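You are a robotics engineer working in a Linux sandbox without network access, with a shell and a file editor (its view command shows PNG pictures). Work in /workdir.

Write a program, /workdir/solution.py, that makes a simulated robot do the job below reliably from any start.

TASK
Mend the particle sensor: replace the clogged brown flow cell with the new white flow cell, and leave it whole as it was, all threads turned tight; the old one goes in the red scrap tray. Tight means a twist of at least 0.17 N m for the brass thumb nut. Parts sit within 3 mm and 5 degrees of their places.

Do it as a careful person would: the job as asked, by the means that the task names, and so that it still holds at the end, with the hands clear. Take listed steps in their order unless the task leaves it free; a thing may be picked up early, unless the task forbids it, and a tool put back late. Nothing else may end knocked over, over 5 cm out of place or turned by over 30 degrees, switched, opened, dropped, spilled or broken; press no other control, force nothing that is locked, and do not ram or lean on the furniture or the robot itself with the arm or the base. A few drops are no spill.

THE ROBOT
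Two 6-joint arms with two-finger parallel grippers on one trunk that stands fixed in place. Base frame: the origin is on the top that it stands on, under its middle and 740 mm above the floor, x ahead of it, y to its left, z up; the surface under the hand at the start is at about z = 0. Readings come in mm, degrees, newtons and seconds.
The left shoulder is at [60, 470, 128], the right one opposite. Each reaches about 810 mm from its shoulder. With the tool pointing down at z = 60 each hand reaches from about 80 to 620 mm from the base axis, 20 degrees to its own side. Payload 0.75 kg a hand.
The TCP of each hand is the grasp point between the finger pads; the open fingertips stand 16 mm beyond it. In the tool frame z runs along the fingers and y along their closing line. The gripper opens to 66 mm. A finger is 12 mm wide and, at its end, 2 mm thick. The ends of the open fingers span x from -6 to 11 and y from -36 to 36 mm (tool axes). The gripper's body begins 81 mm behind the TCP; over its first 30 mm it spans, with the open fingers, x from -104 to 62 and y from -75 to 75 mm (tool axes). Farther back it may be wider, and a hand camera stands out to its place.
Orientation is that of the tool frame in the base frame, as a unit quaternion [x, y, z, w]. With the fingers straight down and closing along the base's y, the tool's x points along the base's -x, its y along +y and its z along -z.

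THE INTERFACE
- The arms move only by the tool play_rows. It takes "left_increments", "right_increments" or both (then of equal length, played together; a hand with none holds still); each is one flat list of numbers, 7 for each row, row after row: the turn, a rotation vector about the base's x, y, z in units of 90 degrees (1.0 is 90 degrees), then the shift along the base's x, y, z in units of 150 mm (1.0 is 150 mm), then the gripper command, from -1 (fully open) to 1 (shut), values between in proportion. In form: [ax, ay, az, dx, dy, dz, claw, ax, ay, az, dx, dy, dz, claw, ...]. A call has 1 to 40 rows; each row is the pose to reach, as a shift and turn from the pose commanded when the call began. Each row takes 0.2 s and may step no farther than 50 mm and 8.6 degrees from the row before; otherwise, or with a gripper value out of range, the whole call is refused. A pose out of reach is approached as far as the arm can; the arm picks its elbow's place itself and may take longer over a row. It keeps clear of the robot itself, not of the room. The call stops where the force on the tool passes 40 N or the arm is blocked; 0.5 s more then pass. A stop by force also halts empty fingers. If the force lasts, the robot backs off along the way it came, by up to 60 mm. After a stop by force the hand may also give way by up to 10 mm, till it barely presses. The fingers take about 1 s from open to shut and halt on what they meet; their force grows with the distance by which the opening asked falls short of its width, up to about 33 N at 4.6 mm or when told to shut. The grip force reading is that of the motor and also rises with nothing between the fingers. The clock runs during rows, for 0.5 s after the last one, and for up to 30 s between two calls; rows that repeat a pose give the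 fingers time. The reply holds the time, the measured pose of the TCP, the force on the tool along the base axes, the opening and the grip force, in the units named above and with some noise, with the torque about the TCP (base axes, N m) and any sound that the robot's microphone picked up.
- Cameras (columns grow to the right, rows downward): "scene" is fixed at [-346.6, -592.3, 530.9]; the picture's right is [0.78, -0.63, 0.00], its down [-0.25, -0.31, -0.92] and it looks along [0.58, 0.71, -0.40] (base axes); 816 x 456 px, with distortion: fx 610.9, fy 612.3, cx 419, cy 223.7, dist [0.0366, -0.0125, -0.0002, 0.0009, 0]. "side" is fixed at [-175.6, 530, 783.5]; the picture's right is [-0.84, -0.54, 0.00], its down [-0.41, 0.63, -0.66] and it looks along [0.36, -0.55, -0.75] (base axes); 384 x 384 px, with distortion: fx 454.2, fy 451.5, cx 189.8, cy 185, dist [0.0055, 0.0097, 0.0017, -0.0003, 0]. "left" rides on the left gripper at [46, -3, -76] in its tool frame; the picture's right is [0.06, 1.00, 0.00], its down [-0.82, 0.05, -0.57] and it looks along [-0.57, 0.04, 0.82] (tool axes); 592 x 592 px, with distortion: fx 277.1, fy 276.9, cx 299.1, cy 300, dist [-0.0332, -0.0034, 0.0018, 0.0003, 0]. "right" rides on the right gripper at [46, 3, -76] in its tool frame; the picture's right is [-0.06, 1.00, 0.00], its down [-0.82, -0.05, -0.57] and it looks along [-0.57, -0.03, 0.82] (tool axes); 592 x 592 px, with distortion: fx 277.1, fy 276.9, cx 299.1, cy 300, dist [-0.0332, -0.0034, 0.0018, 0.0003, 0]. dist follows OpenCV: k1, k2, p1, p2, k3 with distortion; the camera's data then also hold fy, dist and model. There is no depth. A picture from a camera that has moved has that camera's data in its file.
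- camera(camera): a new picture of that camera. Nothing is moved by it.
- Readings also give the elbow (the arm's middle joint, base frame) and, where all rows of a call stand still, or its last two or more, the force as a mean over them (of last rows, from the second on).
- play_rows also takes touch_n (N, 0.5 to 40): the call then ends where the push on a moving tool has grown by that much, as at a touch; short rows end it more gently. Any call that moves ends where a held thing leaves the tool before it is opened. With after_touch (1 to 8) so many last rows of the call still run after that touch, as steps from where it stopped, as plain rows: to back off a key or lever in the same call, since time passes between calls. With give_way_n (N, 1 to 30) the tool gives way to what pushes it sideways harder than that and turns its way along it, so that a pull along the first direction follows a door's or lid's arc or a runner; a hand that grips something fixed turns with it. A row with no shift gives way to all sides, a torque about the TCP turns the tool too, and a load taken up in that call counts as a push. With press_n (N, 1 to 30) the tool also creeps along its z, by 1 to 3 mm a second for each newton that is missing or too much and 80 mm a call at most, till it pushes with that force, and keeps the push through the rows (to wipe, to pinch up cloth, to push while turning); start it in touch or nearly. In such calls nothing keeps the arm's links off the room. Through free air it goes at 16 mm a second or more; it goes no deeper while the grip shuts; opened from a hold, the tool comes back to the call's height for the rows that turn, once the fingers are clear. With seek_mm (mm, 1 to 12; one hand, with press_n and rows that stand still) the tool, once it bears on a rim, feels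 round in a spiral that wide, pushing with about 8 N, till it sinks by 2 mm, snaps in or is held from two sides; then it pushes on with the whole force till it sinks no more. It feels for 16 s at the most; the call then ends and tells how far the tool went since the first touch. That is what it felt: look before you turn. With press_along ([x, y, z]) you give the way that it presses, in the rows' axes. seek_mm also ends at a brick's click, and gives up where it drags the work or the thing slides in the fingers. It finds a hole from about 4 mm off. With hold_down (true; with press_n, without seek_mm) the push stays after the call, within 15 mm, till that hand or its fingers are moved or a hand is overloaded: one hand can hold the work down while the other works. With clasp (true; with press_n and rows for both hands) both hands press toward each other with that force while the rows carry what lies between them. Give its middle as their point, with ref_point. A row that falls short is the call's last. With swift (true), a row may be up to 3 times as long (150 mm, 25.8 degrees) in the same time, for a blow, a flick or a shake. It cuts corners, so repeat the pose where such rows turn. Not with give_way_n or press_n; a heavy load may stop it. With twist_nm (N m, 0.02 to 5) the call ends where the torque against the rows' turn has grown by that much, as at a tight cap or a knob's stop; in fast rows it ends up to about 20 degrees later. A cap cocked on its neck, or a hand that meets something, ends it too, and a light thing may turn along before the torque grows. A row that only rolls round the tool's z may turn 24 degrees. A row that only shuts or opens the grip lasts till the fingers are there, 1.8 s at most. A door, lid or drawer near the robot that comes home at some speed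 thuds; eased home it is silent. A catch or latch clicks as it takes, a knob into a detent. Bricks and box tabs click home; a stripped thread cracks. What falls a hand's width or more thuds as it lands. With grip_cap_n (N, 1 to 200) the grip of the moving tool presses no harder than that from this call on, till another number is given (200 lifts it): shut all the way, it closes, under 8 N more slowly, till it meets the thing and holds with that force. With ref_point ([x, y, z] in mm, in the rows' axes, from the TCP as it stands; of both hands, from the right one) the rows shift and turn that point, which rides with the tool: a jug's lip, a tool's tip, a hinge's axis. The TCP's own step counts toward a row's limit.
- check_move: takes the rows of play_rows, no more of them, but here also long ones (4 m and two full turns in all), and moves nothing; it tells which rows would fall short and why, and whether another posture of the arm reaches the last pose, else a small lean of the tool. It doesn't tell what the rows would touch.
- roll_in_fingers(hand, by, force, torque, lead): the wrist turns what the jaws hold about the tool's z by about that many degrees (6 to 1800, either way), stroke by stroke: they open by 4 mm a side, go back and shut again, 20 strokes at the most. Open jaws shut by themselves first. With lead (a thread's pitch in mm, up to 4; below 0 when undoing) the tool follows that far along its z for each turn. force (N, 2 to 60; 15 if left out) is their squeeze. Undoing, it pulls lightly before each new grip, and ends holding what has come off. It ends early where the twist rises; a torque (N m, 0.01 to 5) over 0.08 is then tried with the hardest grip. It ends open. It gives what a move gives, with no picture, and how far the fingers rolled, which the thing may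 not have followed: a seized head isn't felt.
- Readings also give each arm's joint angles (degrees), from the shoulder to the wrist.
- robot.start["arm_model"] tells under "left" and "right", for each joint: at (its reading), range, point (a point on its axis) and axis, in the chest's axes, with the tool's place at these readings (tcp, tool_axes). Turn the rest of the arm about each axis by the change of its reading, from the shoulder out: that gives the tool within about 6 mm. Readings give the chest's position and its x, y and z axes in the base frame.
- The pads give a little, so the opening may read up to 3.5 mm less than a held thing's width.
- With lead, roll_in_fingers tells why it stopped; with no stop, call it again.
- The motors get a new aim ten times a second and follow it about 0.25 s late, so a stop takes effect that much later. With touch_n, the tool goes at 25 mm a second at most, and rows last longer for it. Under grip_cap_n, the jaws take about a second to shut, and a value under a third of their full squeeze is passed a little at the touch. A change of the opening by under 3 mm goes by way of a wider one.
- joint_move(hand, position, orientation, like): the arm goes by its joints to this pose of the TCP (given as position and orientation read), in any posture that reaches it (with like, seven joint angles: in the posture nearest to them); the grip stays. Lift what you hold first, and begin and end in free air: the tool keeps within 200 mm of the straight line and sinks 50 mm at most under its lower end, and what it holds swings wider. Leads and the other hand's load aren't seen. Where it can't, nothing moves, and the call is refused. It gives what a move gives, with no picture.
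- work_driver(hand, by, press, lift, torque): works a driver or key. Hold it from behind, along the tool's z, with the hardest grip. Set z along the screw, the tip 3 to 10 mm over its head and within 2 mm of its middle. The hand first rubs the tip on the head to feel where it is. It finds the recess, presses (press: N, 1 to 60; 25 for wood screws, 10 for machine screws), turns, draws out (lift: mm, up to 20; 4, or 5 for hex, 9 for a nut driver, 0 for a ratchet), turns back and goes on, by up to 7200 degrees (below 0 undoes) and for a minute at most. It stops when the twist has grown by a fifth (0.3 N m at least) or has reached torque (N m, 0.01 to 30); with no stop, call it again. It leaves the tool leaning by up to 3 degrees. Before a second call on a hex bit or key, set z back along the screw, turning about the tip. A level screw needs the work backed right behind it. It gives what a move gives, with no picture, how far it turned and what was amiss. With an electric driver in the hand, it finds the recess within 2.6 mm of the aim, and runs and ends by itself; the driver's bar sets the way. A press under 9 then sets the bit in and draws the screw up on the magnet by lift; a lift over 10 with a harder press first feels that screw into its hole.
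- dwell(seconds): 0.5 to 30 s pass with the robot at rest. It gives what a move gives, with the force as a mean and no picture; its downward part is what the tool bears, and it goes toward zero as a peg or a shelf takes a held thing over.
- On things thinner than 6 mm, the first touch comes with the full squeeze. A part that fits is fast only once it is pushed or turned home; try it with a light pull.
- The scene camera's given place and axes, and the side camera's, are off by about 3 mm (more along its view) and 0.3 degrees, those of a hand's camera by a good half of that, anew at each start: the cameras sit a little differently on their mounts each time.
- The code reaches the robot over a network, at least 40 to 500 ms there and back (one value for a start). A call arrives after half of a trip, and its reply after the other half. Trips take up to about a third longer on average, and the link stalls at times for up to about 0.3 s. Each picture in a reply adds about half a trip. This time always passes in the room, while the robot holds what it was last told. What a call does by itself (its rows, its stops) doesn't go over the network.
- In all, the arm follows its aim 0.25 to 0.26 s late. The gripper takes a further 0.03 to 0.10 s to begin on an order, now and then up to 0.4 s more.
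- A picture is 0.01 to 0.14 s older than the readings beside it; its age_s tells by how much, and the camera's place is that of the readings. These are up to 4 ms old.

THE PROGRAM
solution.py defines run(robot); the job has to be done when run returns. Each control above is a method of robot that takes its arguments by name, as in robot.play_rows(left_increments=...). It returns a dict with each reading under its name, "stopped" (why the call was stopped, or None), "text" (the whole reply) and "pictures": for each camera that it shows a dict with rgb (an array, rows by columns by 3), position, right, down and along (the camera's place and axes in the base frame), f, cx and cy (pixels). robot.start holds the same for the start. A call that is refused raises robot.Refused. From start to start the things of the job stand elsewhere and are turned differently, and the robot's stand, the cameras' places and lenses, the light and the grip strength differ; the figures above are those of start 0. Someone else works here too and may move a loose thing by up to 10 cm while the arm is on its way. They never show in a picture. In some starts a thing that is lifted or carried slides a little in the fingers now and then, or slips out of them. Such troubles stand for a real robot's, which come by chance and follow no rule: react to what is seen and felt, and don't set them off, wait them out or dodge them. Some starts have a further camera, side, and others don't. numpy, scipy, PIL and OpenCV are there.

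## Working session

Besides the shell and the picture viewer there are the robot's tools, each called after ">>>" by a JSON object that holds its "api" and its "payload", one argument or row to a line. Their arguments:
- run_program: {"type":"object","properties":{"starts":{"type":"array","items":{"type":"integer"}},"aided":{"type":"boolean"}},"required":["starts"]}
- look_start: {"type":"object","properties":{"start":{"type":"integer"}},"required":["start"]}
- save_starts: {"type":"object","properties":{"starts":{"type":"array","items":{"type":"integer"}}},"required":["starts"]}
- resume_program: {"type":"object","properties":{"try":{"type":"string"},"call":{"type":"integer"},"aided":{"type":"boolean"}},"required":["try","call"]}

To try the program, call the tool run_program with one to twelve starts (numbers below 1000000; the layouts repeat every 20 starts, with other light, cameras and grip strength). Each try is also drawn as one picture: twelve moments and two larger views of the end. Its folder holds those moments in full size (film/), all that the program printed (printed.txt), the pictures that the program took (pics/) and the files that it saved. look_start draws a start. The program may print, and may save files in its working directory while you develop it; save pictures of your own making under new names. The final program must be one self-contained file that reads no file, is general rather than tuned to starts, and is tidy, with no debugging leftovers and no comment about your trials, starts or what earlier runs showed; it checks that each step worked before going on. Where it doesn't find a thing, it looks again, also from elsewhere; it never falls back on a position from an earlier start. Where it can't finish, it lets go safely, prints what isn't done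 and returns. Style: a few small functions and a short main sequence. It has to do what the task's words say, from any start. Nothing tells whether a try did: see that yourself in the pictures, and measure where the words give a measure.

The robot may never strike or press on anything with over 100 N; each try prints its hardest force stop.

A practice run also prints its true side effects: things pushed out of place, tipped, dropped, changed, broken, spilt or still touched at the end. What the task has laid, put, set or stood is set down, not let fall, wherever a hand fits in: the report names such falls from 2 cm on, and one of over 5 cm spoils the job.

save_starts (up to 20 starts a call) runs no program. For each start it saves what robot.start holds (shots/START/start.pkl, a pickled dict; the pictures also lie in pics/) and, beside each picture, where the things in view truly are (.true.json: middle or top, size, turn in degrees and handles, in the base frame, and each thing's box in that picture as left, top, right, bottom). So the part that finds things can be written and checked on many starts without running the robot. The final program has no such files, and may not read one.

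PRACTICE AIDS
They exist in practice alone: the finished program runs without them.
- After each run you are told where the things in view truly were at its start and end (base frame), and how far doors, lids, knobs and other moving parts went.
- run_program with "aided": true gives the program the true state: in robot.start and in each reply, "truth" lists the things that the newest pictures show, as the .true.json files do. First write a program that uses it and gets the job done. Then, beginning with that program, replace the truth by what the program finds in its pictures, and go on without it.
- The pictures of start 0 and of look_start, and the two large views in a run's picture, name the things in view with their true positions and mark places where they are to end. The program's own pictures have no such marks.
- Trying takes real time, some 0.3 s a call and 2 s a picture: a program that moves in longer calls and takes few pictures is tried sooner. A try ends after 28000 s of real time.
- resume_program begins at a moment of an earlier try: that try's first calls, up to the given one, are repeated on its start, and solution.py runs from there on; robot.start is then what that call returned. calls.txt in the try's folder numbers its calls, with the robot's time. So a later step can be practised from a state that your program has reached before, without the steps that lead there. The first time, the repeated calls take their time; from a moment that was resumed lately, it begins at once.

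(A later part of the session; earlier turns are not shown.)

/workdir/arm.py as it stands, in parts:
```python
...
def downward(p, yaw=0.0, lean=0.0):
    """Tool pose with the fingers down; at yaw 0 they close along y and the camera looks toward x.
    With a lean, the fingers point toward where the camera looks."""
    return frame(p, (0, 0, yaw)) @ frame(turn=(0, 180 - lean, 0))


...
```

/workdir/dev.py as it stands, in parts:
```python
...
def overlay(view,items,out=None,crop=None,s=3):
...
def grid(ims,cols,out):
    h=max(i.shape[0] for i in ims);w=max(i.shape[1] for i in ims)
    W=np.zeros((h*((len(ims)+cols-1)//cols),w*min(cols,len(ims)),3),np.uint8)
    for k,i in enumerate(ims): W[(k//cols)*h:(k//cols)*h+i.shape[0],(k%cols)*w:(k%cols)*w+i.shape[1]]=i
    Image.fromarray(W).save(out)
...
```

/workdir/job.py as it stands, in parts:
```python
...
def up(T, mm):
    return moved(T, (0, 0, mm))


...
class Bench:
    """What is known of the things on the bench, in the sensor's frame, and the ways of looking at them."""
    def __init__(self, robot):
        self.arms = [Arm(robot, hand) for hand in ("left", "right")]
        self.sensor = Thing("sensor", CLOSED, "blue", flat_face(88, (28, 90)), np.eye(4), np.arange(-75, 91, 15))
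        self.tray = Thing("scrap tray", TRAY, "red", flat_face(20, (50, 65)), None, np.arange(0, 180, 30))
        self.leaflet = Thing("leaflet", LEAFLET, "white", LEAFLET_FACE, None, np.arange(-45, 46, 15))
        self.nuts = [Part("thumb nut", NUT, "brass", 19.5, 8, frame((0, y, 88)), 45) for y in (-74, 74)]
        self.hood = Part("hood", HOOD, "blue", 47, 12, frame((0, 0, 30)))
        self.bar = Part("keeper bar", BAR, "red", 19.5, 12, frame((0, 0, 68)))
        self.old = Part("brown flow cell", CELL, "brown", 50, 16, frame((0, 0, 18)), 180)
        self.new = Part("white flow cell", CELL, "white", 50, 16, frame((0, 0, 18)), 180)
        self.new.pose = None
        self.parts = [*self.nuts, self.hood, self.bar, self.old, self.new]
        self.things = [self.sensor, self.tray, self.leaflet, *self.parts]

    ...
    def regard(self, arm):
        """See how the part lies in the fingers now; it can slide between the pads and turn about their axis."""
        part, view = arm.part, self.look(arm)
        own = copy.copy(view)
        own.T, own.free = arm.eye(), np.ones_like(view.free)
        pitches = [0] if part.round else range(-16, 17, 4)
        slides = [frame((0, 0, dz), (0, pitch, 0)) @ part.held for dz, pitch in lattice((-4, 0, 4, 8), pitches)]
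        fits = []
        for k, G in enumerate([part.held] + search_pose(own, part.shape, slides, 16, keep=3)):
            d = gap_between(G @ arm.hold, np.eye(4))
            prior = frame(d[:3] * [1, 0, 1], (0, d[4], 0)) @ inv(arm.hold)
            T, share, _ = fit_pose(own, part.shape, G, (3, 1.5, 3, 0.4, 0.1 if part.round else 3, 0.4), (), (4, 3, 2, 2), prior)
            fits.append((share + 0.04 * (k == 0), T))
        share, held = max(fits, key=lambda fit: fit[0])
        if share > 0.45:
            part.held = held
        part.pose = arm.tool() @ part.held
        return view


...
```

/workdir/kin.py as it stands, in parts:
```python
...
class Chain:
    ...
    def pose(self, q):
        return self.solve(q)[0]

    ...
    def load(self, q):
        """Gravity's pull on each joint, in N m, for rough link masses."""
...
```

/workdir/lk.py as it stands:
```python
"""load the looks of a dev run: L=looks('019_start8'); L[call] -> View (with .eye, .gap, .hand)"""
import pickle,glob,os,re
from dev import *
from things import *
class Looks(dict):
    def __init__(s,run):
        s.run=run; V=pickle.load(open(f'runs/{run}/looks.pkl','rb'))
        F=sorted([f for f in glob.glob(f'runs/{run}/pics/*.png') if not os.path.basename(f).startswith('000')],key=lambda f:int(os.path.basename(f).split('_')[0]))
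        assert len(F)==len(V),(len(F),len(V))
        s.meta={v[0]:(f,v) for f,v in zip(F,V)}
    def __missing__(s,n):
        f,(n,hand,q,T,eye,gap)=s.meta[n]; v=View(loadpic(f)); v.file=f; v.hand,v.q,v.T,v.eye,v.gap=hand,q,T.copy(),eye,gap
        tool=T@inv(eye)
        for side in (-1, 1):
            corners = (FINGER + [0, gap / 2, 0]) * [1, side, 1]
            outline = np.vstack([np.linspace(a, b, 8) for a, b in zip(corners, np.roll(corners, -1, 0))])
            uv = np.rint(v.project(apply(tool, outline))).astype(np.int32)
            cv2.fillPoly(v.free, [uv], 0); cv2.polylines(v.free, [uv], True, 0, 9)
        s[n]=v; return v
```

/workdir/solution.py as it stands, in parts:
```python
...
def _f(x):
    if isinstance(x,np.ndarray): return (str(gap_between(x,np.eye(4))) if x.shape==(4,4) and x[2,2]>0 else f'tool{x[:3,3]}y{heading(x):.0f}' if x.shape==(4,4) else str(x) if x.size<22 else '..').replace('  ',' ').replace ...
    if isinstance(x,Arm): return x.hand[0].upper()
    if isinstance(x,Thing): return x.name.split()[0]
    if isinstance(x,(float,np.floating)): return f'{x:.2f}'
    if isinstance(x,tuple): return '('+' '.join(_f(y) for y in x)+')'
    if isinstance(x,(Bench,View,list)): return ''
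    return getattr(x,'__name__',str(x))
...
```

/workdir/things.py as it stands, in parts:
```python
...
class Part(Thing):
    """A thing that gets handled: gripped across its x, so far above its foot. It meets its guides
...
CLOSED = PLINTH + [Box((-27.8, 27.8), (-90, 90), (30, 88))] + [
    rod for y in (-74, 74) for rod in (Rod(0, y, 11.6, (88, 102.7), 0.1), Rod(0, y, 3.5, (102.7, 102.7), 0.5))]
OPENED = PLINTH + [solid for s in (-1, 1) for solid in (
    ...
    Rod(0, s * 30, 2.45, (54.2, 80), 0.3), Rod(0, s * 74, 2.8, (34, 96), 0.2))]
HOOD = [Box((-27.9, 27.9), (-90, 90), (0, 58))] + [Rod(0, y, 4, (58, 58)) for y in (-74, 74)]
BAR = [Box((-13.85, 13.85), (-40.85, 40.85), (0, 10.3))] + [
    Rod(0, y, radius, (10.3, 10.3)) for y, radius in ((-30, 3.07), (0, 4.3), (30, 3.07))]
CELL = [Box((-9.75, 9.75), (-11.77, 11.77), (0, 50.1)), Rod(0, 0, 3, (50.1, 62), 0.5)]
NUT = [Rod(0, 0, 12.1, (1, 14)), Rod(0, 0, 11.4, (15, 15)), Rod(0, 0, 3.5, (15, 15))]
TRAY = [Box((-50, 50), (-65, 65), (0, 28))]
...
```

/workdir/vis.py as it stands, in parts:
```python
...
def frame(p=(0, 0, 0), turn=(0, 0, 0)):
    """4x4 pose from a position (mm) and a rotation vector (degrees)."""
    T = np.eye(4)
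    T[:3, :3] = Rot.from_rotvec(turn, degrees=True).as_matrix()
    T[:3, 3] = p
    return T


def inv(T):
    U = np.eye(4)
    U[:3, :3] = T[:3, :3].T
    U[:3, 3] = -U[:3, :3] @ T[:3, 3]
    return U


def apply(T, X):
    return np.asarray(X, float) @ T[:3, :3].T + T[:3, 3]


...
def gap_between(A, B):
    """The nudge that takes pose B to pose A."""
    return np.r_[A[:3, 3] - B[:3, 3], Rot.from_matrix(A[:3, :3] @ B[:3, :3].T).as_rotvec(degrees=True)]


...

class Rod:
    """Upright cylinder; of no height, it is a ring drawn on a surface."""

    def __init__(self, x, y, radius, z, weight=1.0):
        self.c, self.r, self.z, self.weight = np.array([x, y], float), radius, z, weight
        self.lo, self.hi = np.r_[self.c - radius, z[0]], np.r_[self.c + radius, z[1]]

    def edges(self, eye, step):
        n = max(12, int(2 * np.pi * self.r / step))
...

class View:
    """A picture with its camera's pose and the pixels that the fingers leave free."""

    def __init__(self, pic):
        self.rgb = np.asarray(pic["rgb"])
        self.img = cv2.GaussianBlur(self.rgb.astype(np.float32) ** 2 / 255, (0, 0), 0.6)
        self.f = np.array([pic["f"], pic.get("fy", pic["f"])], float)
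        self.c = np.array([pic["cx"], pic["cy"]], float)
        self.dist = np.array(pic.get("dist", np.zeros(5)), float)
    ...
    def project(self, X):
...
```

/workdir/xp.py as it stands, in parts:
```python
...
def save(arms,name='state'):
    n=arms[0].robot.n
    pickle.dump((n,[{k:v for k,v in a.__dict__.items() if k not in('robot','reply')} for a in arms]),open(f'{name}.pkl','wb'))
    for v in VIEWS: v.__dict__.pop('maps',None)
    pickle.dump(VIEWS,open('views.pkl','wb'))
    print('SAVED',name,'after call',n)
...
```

```bash
cd /workdir; cat > t20.py <<'E'
from lk import *
from job import *
import re
ims=[]
for run,ns in [('022_start33',(258,262,264)),('022_start36',(274,278,281)),('022_start38',None),('022_start21',None)]:
    L=Looks(run); lines=open(f'runs/{run}/log.txt').read().split('\n')
    n0=[int(l.split()[0]) for l in lines if ' move white' in l][0]
    R=[l for l in lines if 'regard:' in l and int(l.split()[0])>n0][:3]
    for l in R:
        n=int(l.split()[0]); v=L[n]; p=[float(x) for x in re.findall(r'\[(.*?)\]',l)[1].split()]; T=frame(p[:3],p[3:]); v.free[:]=1
        print(run,l[:150])
        ims.append(overlay(v,[(CELL,T)],crop=(190,180,410,400),s=2)[:, :, :])
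grid(ims,4 if 0 else 3,'v/m.png')
Image.open('v/m.png').resize((990,1320)).save('v/m.png')
E
python3 t20.py
```

```text
022_start33  258   588  regard: [-0.4 0.1 0.7 0. 0.5 0.1] [-45.3 -212.4 11.5 0.2 0.2 30. ] [79.4 79.4 81.7 73.2] 18.80 T[-46, -213]z12y210t0
022_start33  262   603   regard: [-0.4 0.5 -0.3 0.1 5.1 -0. ] [-0.2 -7. 45.2 0.1 -8. -179.6] [64.7 68.8 64.3 64.7] 18.80 T[0, -3]z45y0t0
022_start33  264   606   regard: [-0.4 -0.1 3.3 -0. 8.2 -0. ] [-0.1 -2.6 38.5 -0.2 -4.4 -179.8] [53.8 52.5 54.7 63.4] 18.80 T[0, 0]z41y0t5
022_start36  274   612  regard: [0.3 0.2 1.8 -0.2 -0.2 0.2] [-43.9 -193.5 12.7 0.  0.4 58.1] [72.3 73.9 76.2 72.6] 19.00 T[-44, -193]z13y237t0
022_start36  278   622   regard: [0.1 0.3 2.2 -0.1 0.8 0.1] [0.2 -0.3 47. -1.1 -0.2 -0. ] [60.1 60.1 51.5 62.6] 19.00 T[0, 0]z47y179t1
022_start36  281   628   regard: [-1.7 0.1 5.1 0. -4.6 0. ] [0.2 6.8 39.4 5.5 0. -0. ] [60.8 69.3 57.4 60.8] 19.00 T[0, 0]z42y179t1
022_start38  254   560  regard: [-0.6 0.3 -0. 0.1 0.1 0.1] [-125.2 -14.3 12.6 0.2 0.1 3.5] [76.3 77.7 78.7 83.1] 18.80 T[-125, -16]z13y3t0
022_start38  258   569   regard: [-0.3 0.4 -0.4 0.1 -0.2 0.1] [-2.5 -0.6 46.7 0. 0.1 -0.2] [84. 84. 81.2 59.4] 18.80 T[-2, -1]z47y0t0
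022_start38  260   572   regard: [-2. 0.3 0.6 0.1 5.3 0. ] [-1.1 -4.4 39.9 -5.8 0. 0.2] [67.7 78.8 82.5 67.7] 18.80 T[-1, -2]z41y0t1
022_start21  264   544  regard: [-1.2 -0.1 0.1 -0.1 0.9 -0. ] [-42.4 -209.3 11.4 0.3 0.6 119.2] [85.3 74.6 76.4 73.4] 18.80 T[-43, -210]z12y-61t0
022_start21  268   554   regard: [-1.5 -0.2 0.4 -0.1 0.8 0.1] [-1. -0.4 47. 0.2 0.2 179.9] [93.2 93.2 89.7 88.5] 18.80 T[-1, -1]z49y-1t1
022_start21  270   556   regard: [-1.4 -0.1 1.1 -0.1 0.7 0.1] [0.2 -0.2 42. -0.2 -0.5 179.9] [94.3 89.1 94.2 88.8] 18.80 T[0, -1]z43y-1t1
```

View /workdir/v/m.png

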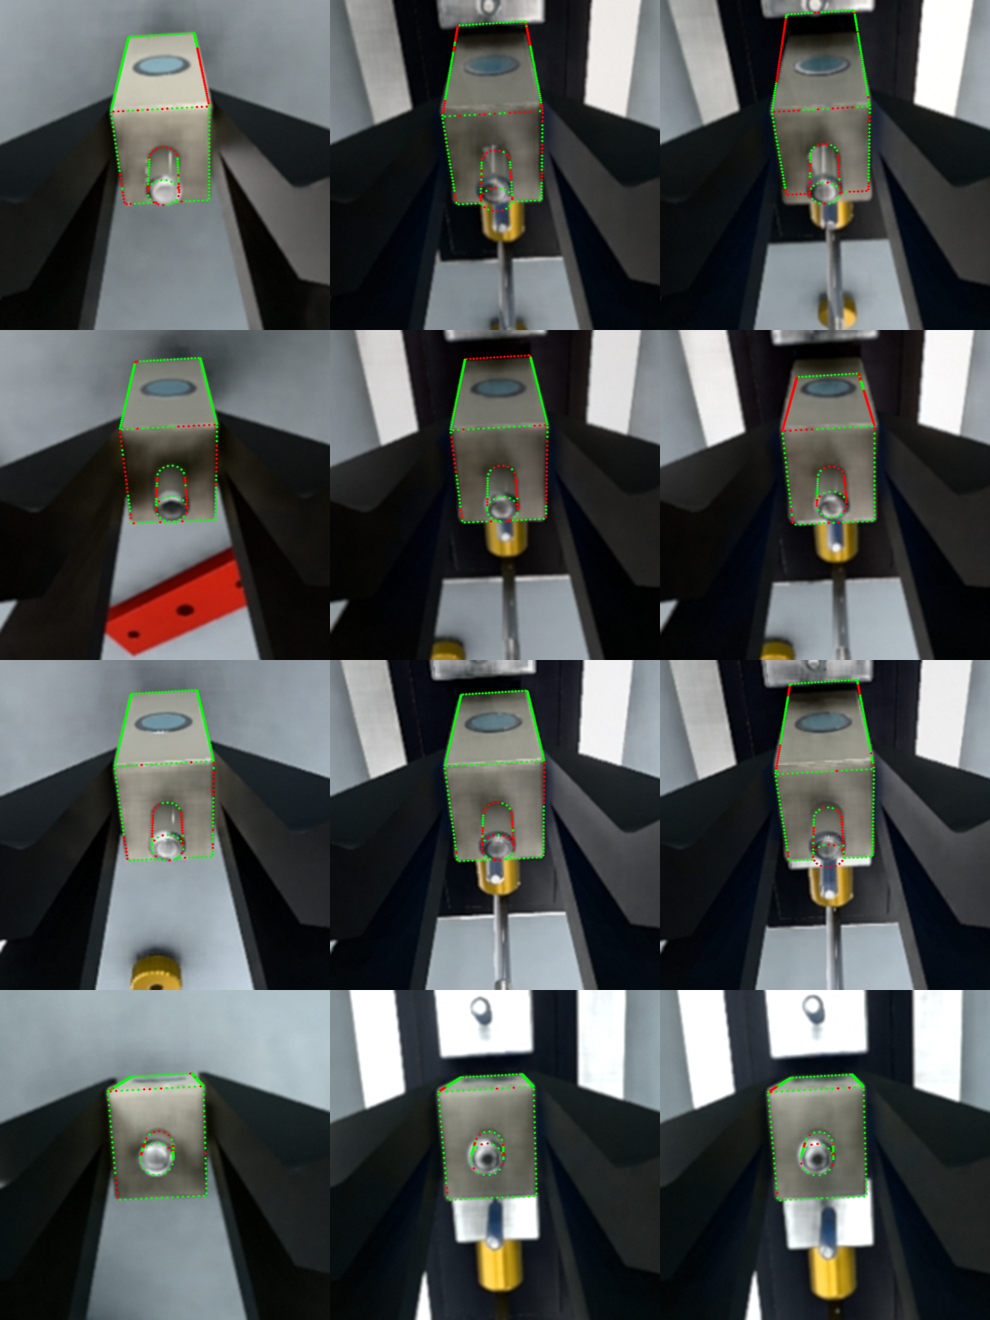

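```bash
cd /workdir; cat > t21.py <<'E'
from lk import *
from job import *
import re
ims=[]
for run in ['022_start33','022_start36','022_start38','022_start22','022_start31','022_start37','022_start32','022_start24']:
    L=Looks(run); lines=open(f'runs/{run}/log.txt').read().split('\n')
    n0=[int(l.split()[0]) for l in lines if ' move white' in l][0]
    l=[l for l in lines if 'regard:' in l and int(l.split()[0])>n0][0]
    n=int(l.split()[0]); v=L[n]; p=[float(x) for x in re.findall(r'\[(.*?)\]',l)[1].split()]; T=frame(p[:3],p[3:]); v.free[:]=1
    e=apply(inv(T),v.T[:3,3]); s=np.sign(e[1])
    X,Z=np.meshgrid(np.arange(-12,12,.1),np.arange(54,-4,-.1)); P=np.stack([X,X*0+s*11.77,Z],-1).reshape(-1,3)
    uv=v.project(apply(T,P)).reshape(*X.shape,2).astype(np.float32)
    im=cv2.remap(v.rgb,uv[...,0],uv[...,1],cv2.INTER_CUBIC)
    for z in range(0,51,5): cv2.line(im,(0,int((54-z)*10)),(12 if z%10 else 25,int((54-z)*10)),(255,0,0),1)
    for x in range(-10,11,2): cv2.line(im,(120+x*10,215),(120+x*10,222),(255,0,0),1)
    ims.append(im[:,20:220] if 0 else im)
grid(ims[:6],6,'v/m.png')
E
python3 t21.py
```

```text
(no output)
```

View /workdir/v/m.png

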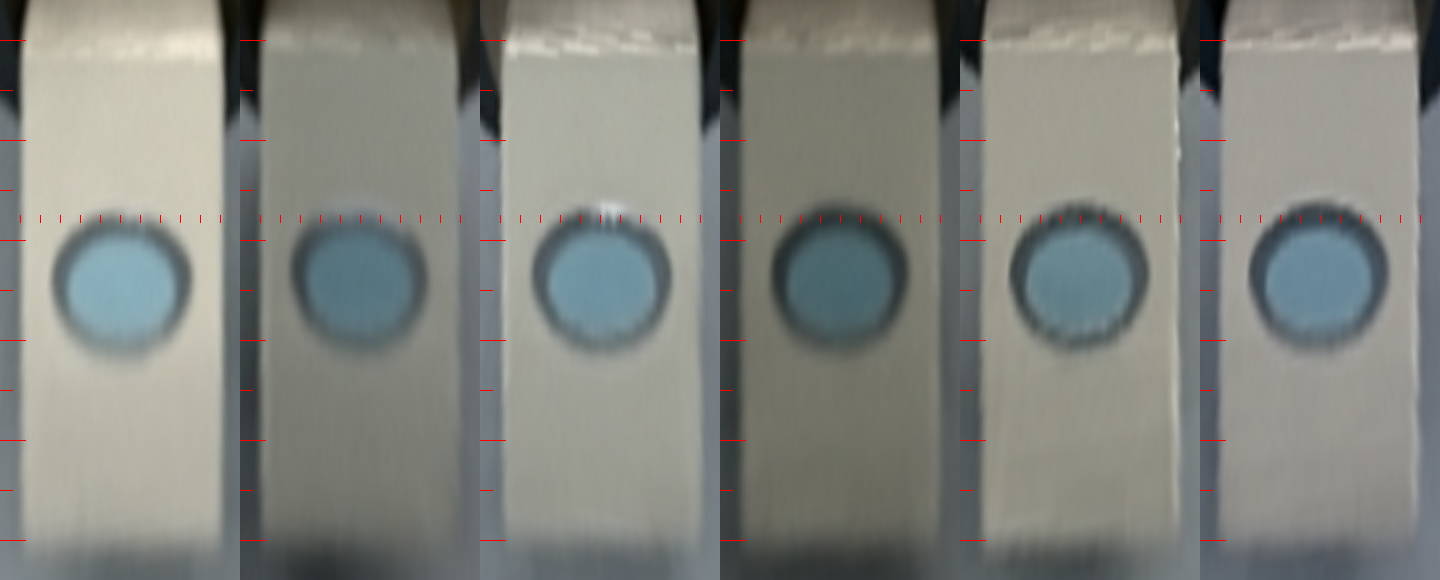

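```bash
cd /workdir; cp -r vis.py things.py job.py arm.py old/ ; python3 - <<'E'
s=open('vis.py').read()
a=s.index('class Rod:'); b=s.index('class View:')
s=s[:a]+'''class Ring:
    """A circle drawn on a face; unless turned, it looks up."""

    def __init__(self, centre, radius, turn=(0, 0, 0), weight=1.0):
        self.T, self.r, self.weight = frame(centre, turn), radius, weight
        self.lo = self.hi = self.T[:3, 3]

    def round(self, step):
        n = max(12, int(2 * np.pi * self.r / step))
        a = np.arange(n) * 2 * np.pi / n
        u, along = np.c_[np.cos(a), np.sin(a), 0 * a], np.c_[-np.sin(a), np.cos(a), 0 * a]
        return np.c_[apply(self.T, self.r * u), along @ self.T[:3, :3].T, np.full(n, self.weight)]

    def edges(self, eye, step):
        sight = eye - self.T[:3, 3]
        return self.round(step) if sight @ self.T[:3, 2] > 0.15 * np.linalg.norm(sight) else np.zeros((0, 7))

    def hides(self, eye, X):
        return np.zeros(len(X), bool)


class Rod:
    """An upright cylinder."""

    def __init__(self, x, y, radius, z, weight=1.0):
        self.c, self.r, self.z, self.weight = np.array([x, y], float), radius, z, weight
        self.lo, self.hi = np.r_[self.c - radius, z[0]], np.r_[self.c + radius, z[1]]
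        self.ends = [Ring((x, y, height), radius, weight=weight) for height in z]

    def edges(self, eye, step):
        out, d = [], eye[:2] - self.c
        for end, open_to_eye in zip(self.ends, (eye[2] < self.z[0], eye[2] > self.z[1])):
            E = end.round(step)
            if not open_to_eye:
                E = E[((eye[:2] - E[:, :2]) * (E[:, :2] - self.c)).sum(1) > 0] * [1, 1, 1, 1, 1, 1, 0.5]
            out.append(E)
        if np.hypot(*d) > self.r:
            zs = np.arange(self.z[0] + step / 2, self.z[1], step)
            for side in (-1, 1):
                b = np.arctan2(d[1], d[0]) + side * np.arccos(self.r / np.hypot(*d))
                p = self.c + self.r * np.array([np.cos(b), np.sin(b)])
                out.append(np.c_[np.tile(p, (len(zs), 1)), zs, np.tile([0, 0, 1, self.weight], (len(zs), 1))])
        return np.vstack(out)

    def hides(self, eye, X):
        D = X - eye
        D[np.abs(D) < 1e-9] = 1e-9
        t0, t1 = (self.z[0] + 0.15 - eye[2]) / D[:, 2], (self.z[1] - 0.15 - eye[2]) / D[:, 2]
        near, far = np.clip(np.minimum(t0, t1), 0, 1), np.clip(np.maximum(t0, t1), 0, 1)
        o = eye[:2] - self.c
        t = np.clip(-(D[:, :2] @ o) / (D[:, :2] ** 2).sum(1), near, far)
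        return (near < far) & (np.linalg.norm(o + t[:, None] * D[:, :2], axis=1) < self.r - 0.15)


'''+s[b:]
open('vis.py','w').write(s)
s=open('things.py').read()
s=s.replace("Rod(0, y, 3.5, (102.7, 102.7), 0.5)","Ring((0, y, 102.7), 3.5, weight=0.5)")
s=s.replace("Rod(0, y, 4, (58, 58))","Ring((0, y, 58), 4)")
s=s.replace("Rod(0, y, radius, (10.3, 10.3))","Ring((0, y, 10.3), radius)")
s=s.replace("Rod(0, 0, 11.4, (15, 15)), Rod(0, 0, 3.5, (15, 15))]","Ring((0, 0, 15), 11.4), Ring((0, 0, 15), 3.5)]")
s=s.replace("NUT = [","WINDOWS = [Ring((0, side * 12, 27), 7, (-side * 90, 0, 0), 2) for side in (-1, 1)]\nNUT = [")
open('things.py','w').write(s)
s=open('job.py').read()
s=s.replace('Part("white flow cell", CELL,','Part("white flow cell", CELL + WINDOWS,')
open('job.py','w').write(s)
E
cat > t22.py <<'E'
"""replay regard() over logged holds"""
from lk import *
from job import *
import job,re,sys
class Rb: Refused=Exception
r=Rb(); r.start=pickle.load(open(f'shots/0/start.pkl','rb')); b=Bench(r)
P={'white':b.new,'brown':b.old,'keeper':b.bar,'hood':b.hood,'thumb':b.nuts[0]}
class Fake:
    bench=0
    def look(s): return s.v
    def eye(s): return s.v.eye
    def tool(s): return s.v.T@inv(s.v.eye)
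sh=[]; _f=job.fit_pose
def fp(*a,**k): r=_f(*a,**k); sh.append(round(r[1]*100)); return r
job.fit_pose=fp
ims=[]
for run in sorted(sum([glob.glob(f'runs/{p}_start*') for p in sys.argv[2:]],[])):
    run=run[5:]; L=Looks(run); a=Fake(); name=None; out=[]
    for l in open(f'runs/{run}/log.txt'):
        w=l.split()
        if len(w)<4: continue
        if w[2]=='move': name=w[3]
        if name!=sys.argv[1]: continue
        m=re.search(r'plan: \(. tool\[(.*?)\]y(-?\d+) lean(\d+)',l)
        if m: hold=[float(x) for x in m[1].split()],float(m[2]),float(m[3]); a.part=None
        if w[2]=='regard:':
            a.v=L[int(w[0])]; old=[np.array(x.split(),float) for x in re.findall(r'\[(.*?)\]',l)[:2]]
            if a.part is None:
                a.part=P[name]; H=inv(a.tool())@frame(old[1][:3],old[1][3:])
                a.hold=min((downward(hold[0],hold[1],s*hold[2]) for s in (1,-1)),key=lambda h:np.abs(gap_between(H@h,np.eye(4))).max()); a.part.held=inv(a.hold); out.append('\n   ')
            sh.clear(); b.regard(a); d=gap_between(a.part.held@a.hold,np.eye(4)); t=re.findall(r'z(\d+)y-?\d+t(\d+)',l); t=min(t,key=lambda t:abs(int(t[0])-a.part.pose[2,3]))
            out.append(f"({d[0]:.1f},{d[2]:.1f},{d[4]:.1f}|dz{a.part.pose[2,3]-int(t[0]):.1f} t{np.degrees(np.arccos(a.part.pose[2,2])):.0f}/{t[1]} s{sh[0]}/{max(sh[1:] or [0])})")
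    print(run,*out[1:])
E
python3 t22.py white 021 022
```

```text
021_start1
021_start10 (0.3,0.6,-0.0|dz-0.6 t0/0 s89/91) (0.4,0.4,-0.2|dz-0.1 t0/1 s86/86) (0.2,0.5,0.3|dz-0.2 t1/1 s87/87)
021_start11
021_start13
021_start14 (-0.3,4.6,2.1|dz0.7 t2/2 s80/84) (-0.5,5.0,2.6|dz-0.9 t2/1 s89/91) (-1.0,9.2,4.6|dz0.3 t3/2 s82/82)
021_start16
021_start19 (-0.2,1.6,0.2|dz-2.6 t0/1 s86/94) (-0.1,1.2,0.3|dz-1.0 t1/0 s94/94) (-0.2,0.7,0.6|dz-1.5 t1/0 s89/89)
021_start2 (1.1,0.3,-0.4|dz0.6 t1/0 s84/84) (1.1,0.1,-0.1|dz0.6 t1/1 s85/85) (0.9,0.7,0.2|dz0.0 t0/0 s80/81)
021_start5 (-0.2,0.9,-0.1|dz-0.3 t1/1 s91/91) (-0.3,0.9,0.4|dz-0.1 t1/1 s90/92) (-0.3,1.1,0.5|dz-0.1 t1/1 s85/86)
021_start6 (0.4,0.5,-0.2|dz-0.9 t0/0 s90/91) (0.5,0.4,0.1|dz-0.0 t1/1 s81/84) (0.4,0.5,0.2|dz-0.4 t1/1 s81/81)
021_start7 (0.1,0.6,0.5|dz-0.5 t0/0 s74/83) (0.2,1.0,-6.9|dz-0.5 t7/1 s87/92) (0.3,1.4,-7.1|dz-0.6 t8/0 s90/92)
021_start9 (-0.0,-0.6,0.1|dz-1.2 t0/0 s95/95) (0.2,-0.7,0.1|dz-0.3 t0/0 s80/86) (0.2,-0.6,0.3|dz0.1 t1/1 s79/79)
022_start21 (-1.2,0.1,0.9|dz-0.6 t1/0 s85/76) (-1.5,0.4,0.8|dz-2.0 t0/1 s93/93) (-1.4,1.1,0.7|dz-1.0 t0/1 s94/94)
022_start22 (0.6,0.2,-0.0|dz-0.5 t0/0 s91/91) (0.5,0.3,0.5|dz-0.3 t1/1 s89/91) (0.4,0.9,0.6|dz0.4 t2/1 s85/85)
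022_start23 (-0.9,1.6,0.2|dz-1.1 t0/0 s86/86) (-0.9,0.8,0.5|dz-0.9 t0/0 s86/87) (-0.9,0.5,0.5|dz-0.4 t0/0 s84/84)
022_start24 (0.1,1.1,-0.4|dz0.6 t0/0 s88/88) (-0.1,1.6,0.0|dz0.3 t1/1 s87/87) (-0.3,2.0,0.2|dz-0.5 t1/1 s83/83)
022_start31 (0.6,1.4,-0.1|dz-0.5 t1/0 s89/89) (1.1,1.1,-0.7|dz-0.4 t1/0 s84/86) (1.2,0.8,-0.8|dz-0.1 t1/0 s89/89)
022_start32 (-0.8,1.2,-0.2|dz-1.6 t0/0 s90/91) (-0.3,0.2,-0.4|dz-0.8 t1/1 s93/93) (-0.5,0.4,0.2|dz-1.1 t0/0 s90/90)
022_start33 (0.2,0.3,-0.0|dz-0.0 t0/0 s87/87) (0.3,-0.2,0.5|dz-0.1 t1/0 s78/78) (0.1,1.0,0.1|dz-0.0 t5/5 s70/66)
022_start35 (-0.9,2.7,0.5|dz-0.9 t1/0 s85/86) (0.4,1.6,-1.8|dz0.4 t1/1 s85/85) (-0.8,-0.4,1.3|dz-0.2 t3/2 s69/83)
022_start36 (0.8,1.5,-0.7|dz-0.0 t1/0 s81/80) (-0.0,2.4,0.6|dz-0.2 t1/1 s79/80) (-0.4,3.8,0.5|dz-1.6 t0/1 s71/77)
022_start37 (0.1,0.8,0.1|dz-0.7 t0/0 s95/95) (0.5,0.6,-0.1|dz-0.6 t0/0 s88/88) (0.1,1.1,0.5|dz-0.5 t1/1 s80/80)
022_start38 (-0.3,0.3,-0.4|dz-0.7 t1/0 s85/87) (-0.4,-0.4,-0.0|dz-0.3 t0/0 s92/92) (-0.5,-0.3,-0.0|dz-0.4 t0/1 s82/82)
022_start39 (-0.0,-1.6,-0.2|dz-0.7 t0/0 s78/90) (0.3,-1.7,-0.7|dz0.1 t0/1 s90/91) (-0.1,-1.3,0.2|dz-0.6 t1/1 s87/87)
```

```bash
cd /workdir; sed -i 's/share + 0.04 \* (k == 0)/share + 0.08 * (k == 0)/' job.py; python3 t22.py white 021 | grep "start7\|start14"; python3 t22.py brown 022 | cut -c1-150; python3 t22.py keeper 022 | tr -d '\n' | sed 's/022_/\n/g' | cut -c1-230
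```

```text
021_start14 (-0.1,4.2,2.0|dz1.1 t2/2 s80/84) (-0.5,5.0,2.6|dz-0.9 t2/1 s88/91) (-1.0,9.2,4.7|dz0.3 t3/2 s82/82)
021_start7 (0.1,0.6,0.5|dz-0.5 t0/0 s74/83) (0.2,0.5,0.2|dz-0.5 t0/1 s87/92) (0.3,1.5,-0.0|dz-1.1 t0/0 s83/90)
022_start21 (-0.4,3.0,6.5|dz1.0 t6/0 s53/65) 
    (2.0,3.8,-1.5|dz1.6 t8/7 s67/86)
022_start22 (0.4,1.4,0.0|dz1.3 t0/0 s49/46) 
    (0.7,1.9,-0.0|dz0.6 t0/1 s62/73)
022_start23 (0.4,4.2,1.3|dz0.6 t1/0 s53/70) 
    (0.9,4.2,-1.4|dz-0.0 t3/1 s62/90)
022_start24 (0.6,-0.7,-0.1|dz1.2 t0/0 s66/69) 
    (0.8,2.3,1.2|dz-0.6 t1/2 s74/82)
022_start31 (1.0,0.4,5.1|dz1.7 t5/0 s42/53) 
    (1.0,1.6,-0.5|dz0.8 t6/5 s59/85)
022_start32 (-1.2,1.7,-0.4|dz-0.6 t1/0 s87/59) 
    (-0.9,1.0,-0.7|dz-0.5 t0/0 s85/88)
022_start33 (-1.0,1.0,0.7|dz-0.8 t1/0 s69/53) 
    (-0.5,0.4,-0.4|dz0.9 t1/0 s78/78)
022_start35 (-0.1,-0.1,-0.4|dz-0.2 t0/0 s67/58) 
    (-0.1,2.2,1.7|dz0.5 t2/3 s85/86)
022_start36 (0.4,-1.1,-1.4|dz0.9 t2/1 s51/54) 
    (0.2,-1.3,-0.4|dz1.7 t1/2 s79/81)
022_start37 (0.0,0.1,1.4|dz-0.4 t1/0 s56/51) 
    (1.2,-0.9,-0.7|dz1.4 t2/1 s82/82)
022_start38 (-1.1,0.3,2.7|dz1.5 t3/1 s65/66) 
    (-1.2,1.3,-0.7|dz0.5 t3/3 s92/91)
022_start39 (-0.4,-0.5,0.3|dz0.2 t1/1 s78/80) 
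    (0.1,-0.6,-1.7|dz-0.6 t2/1 s82/82)

start21 (-0.4,0.9,-0.1|dz-0.5 t0/0 s98/98) (-0.3,0.5,0.3|dz1.6 t0/0 s97/97)     (-0.3,0.2,-0.4|dz0.1 t1/0 s95/95) (-0.2,-0.1,-0.0|dz0.6 t0/0 s98/98) (-0.2,-0.2,-0.1|dz0.2 t0/0 s98/98)
start22 (0.3,0.8,-0.4|dz0.5 t1/0 s98/98) (0.4,0.5,-0.1|dz0.2 t0/1 s94/95)     (0.5,-0.2,-0.5|dz-1.2 t1/0 s95/95) (0.4,-0.4,-0.1|dz0.5 t1/1 s98/98) (0.7,-0.6,-0.2|dz0.2 t0/0 s98/98)
start23 (0.6,1.9,-0.1|dz-0.6 t1/0 s98/98) (0.8,1.0,0.6|dz0.9 t1/1 s98/98)     (1.1,-0.3,-0.8|dz-0.5 t0/0 s95/95) (1.1,-0.5,-0.5|dz-0.3 t0/1 s97/97) (1.2,-0.6,-0.6|dz0.1 t0/0 s98/98)
start24 (-0.0,-1.8,-0.6|dz-0.7 t1/1 s94/95) (0.3,-2.8,0.3|dz1.7 t1/1 s100/100)     (1.7,0.9,-0.8|dz-1.2 t1/0 s98/98) (1.9,0.3,-0.3|dz0.6 t1/1 s98/98) (1.9,0.3,-0.3|dz-0.2 t0/0 s96/96)
start31 (-0.3,0.6,-0.0|dz-0.7 t0/0 s97/98) (-0.2,-0.1,0.6|dz0.3 t1/1 s100/100)     (0.8,-1.0,-0.8|dz-0.6 t1/0 s92/92) (0.7,-1.3,-0.2|dz0.2 t1/1 s98/98) (0.8,-1.3,-0.3|dz-0.2 t0/0 s98/98)
start32 (-0.1,-0.2,-0.6|dz-0.2 t0/0 s97/97) (-0.5,0.4,-0.9|dz-0.2 t0/0 s94/100)     (0.3,-0.1,-0.7|dz-0.2 t1/0 s95/95) (0.5,-0.7,-0.2|dz-0.4 t0/1 s98/98) (0.6,-0.8,-0.3|dz-0.6 t0/0 s98/99)
start33 (-0.5,0.1,-0.6|dz0.1 t0/0 s97/97) (-0.2,-0.9,0.2|dz1.4 t1/0 s96/96)     (1.3,1.5,-0.8|dz-0.5 t1/0 s98/98) (1.2,1.3,-0.3|dz0.6 t1/1 s99/99) (1.3,1.3,-0.4|dz-0.1 t0/0 s98/98)
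start35 (-0.0,0.7,-0.3|dz-0.3 t0/0 s98/98) (-0.2,0.0,0.6|dz0.4 t1/1 s99/99)     (1.4,-0.6,-0.5|dz-0.3 t0/0 s97/98) (1.2,-0.5,-0.3|dz0.4 t0/1 s96/96) (1.2,-0.5,-0.3|dz-0.3 t0/0 s98/98)
start36 (-0.6,-0.4,-0.6|dz-0.4 t0/0 s97/97)     (-0.3,-0.1,-0.6|dz-2.2 t0/0 s95/95) (-0.0,-1.1,0.3|dz0.5 t1/1 s98/98)     (0.3,-0.1,-0.8|dz-0.8 t1/1 s99/100) (0.4,-0.5,-0.4|dz-0.6 t0/1 s97/98) (0.5,-0.6,-0.4|dz0.4 t0/0 s98/98)
start37 (-0.5,-0.7,-0.4|dz-0.4 t0/0 s98/98) (-0.7,-1.2,0.4|dz2.3 t1/1 s99/99)     (1.2,-0.7,-0.9|dz0.9 t1/0 s95/96) (1.2,-0.9,-0.5|dz0.0 t1/1 s99/99) (1.3,-1.1,-0.4|dz0.1 t0/0 s98/99)
start38 (-0.2,-0.6,-0.1|dz-0.4 t1/0 s95/95) (0.1,-1.6,0.6|dz0.5 t1/0 s99/99)     (0.1,0.2,-0.8|dz-0.7 t1/1 s97/97) (0.1,-0.0,-0.3|dz-0.1 t0/1 s96/96) (0.2,0.1,-0.4|dz-0.4 t0/0 s96/97)
start39 (-0.3,-0.4,-0.6|dz-0.6 t0/0 s98/98) (0.0,-1.4,0.2|dz-0.8 t1/0 s95/95)     (0.5,-0.4,-0.8|dz-2.4 t1/0 s98/99) (0.8,-1.0,-0.3|dz0.6 t1/1 s98/98) (0.8,-1.0,-0.4|dz-0.2 t0/1 s99/99)
```

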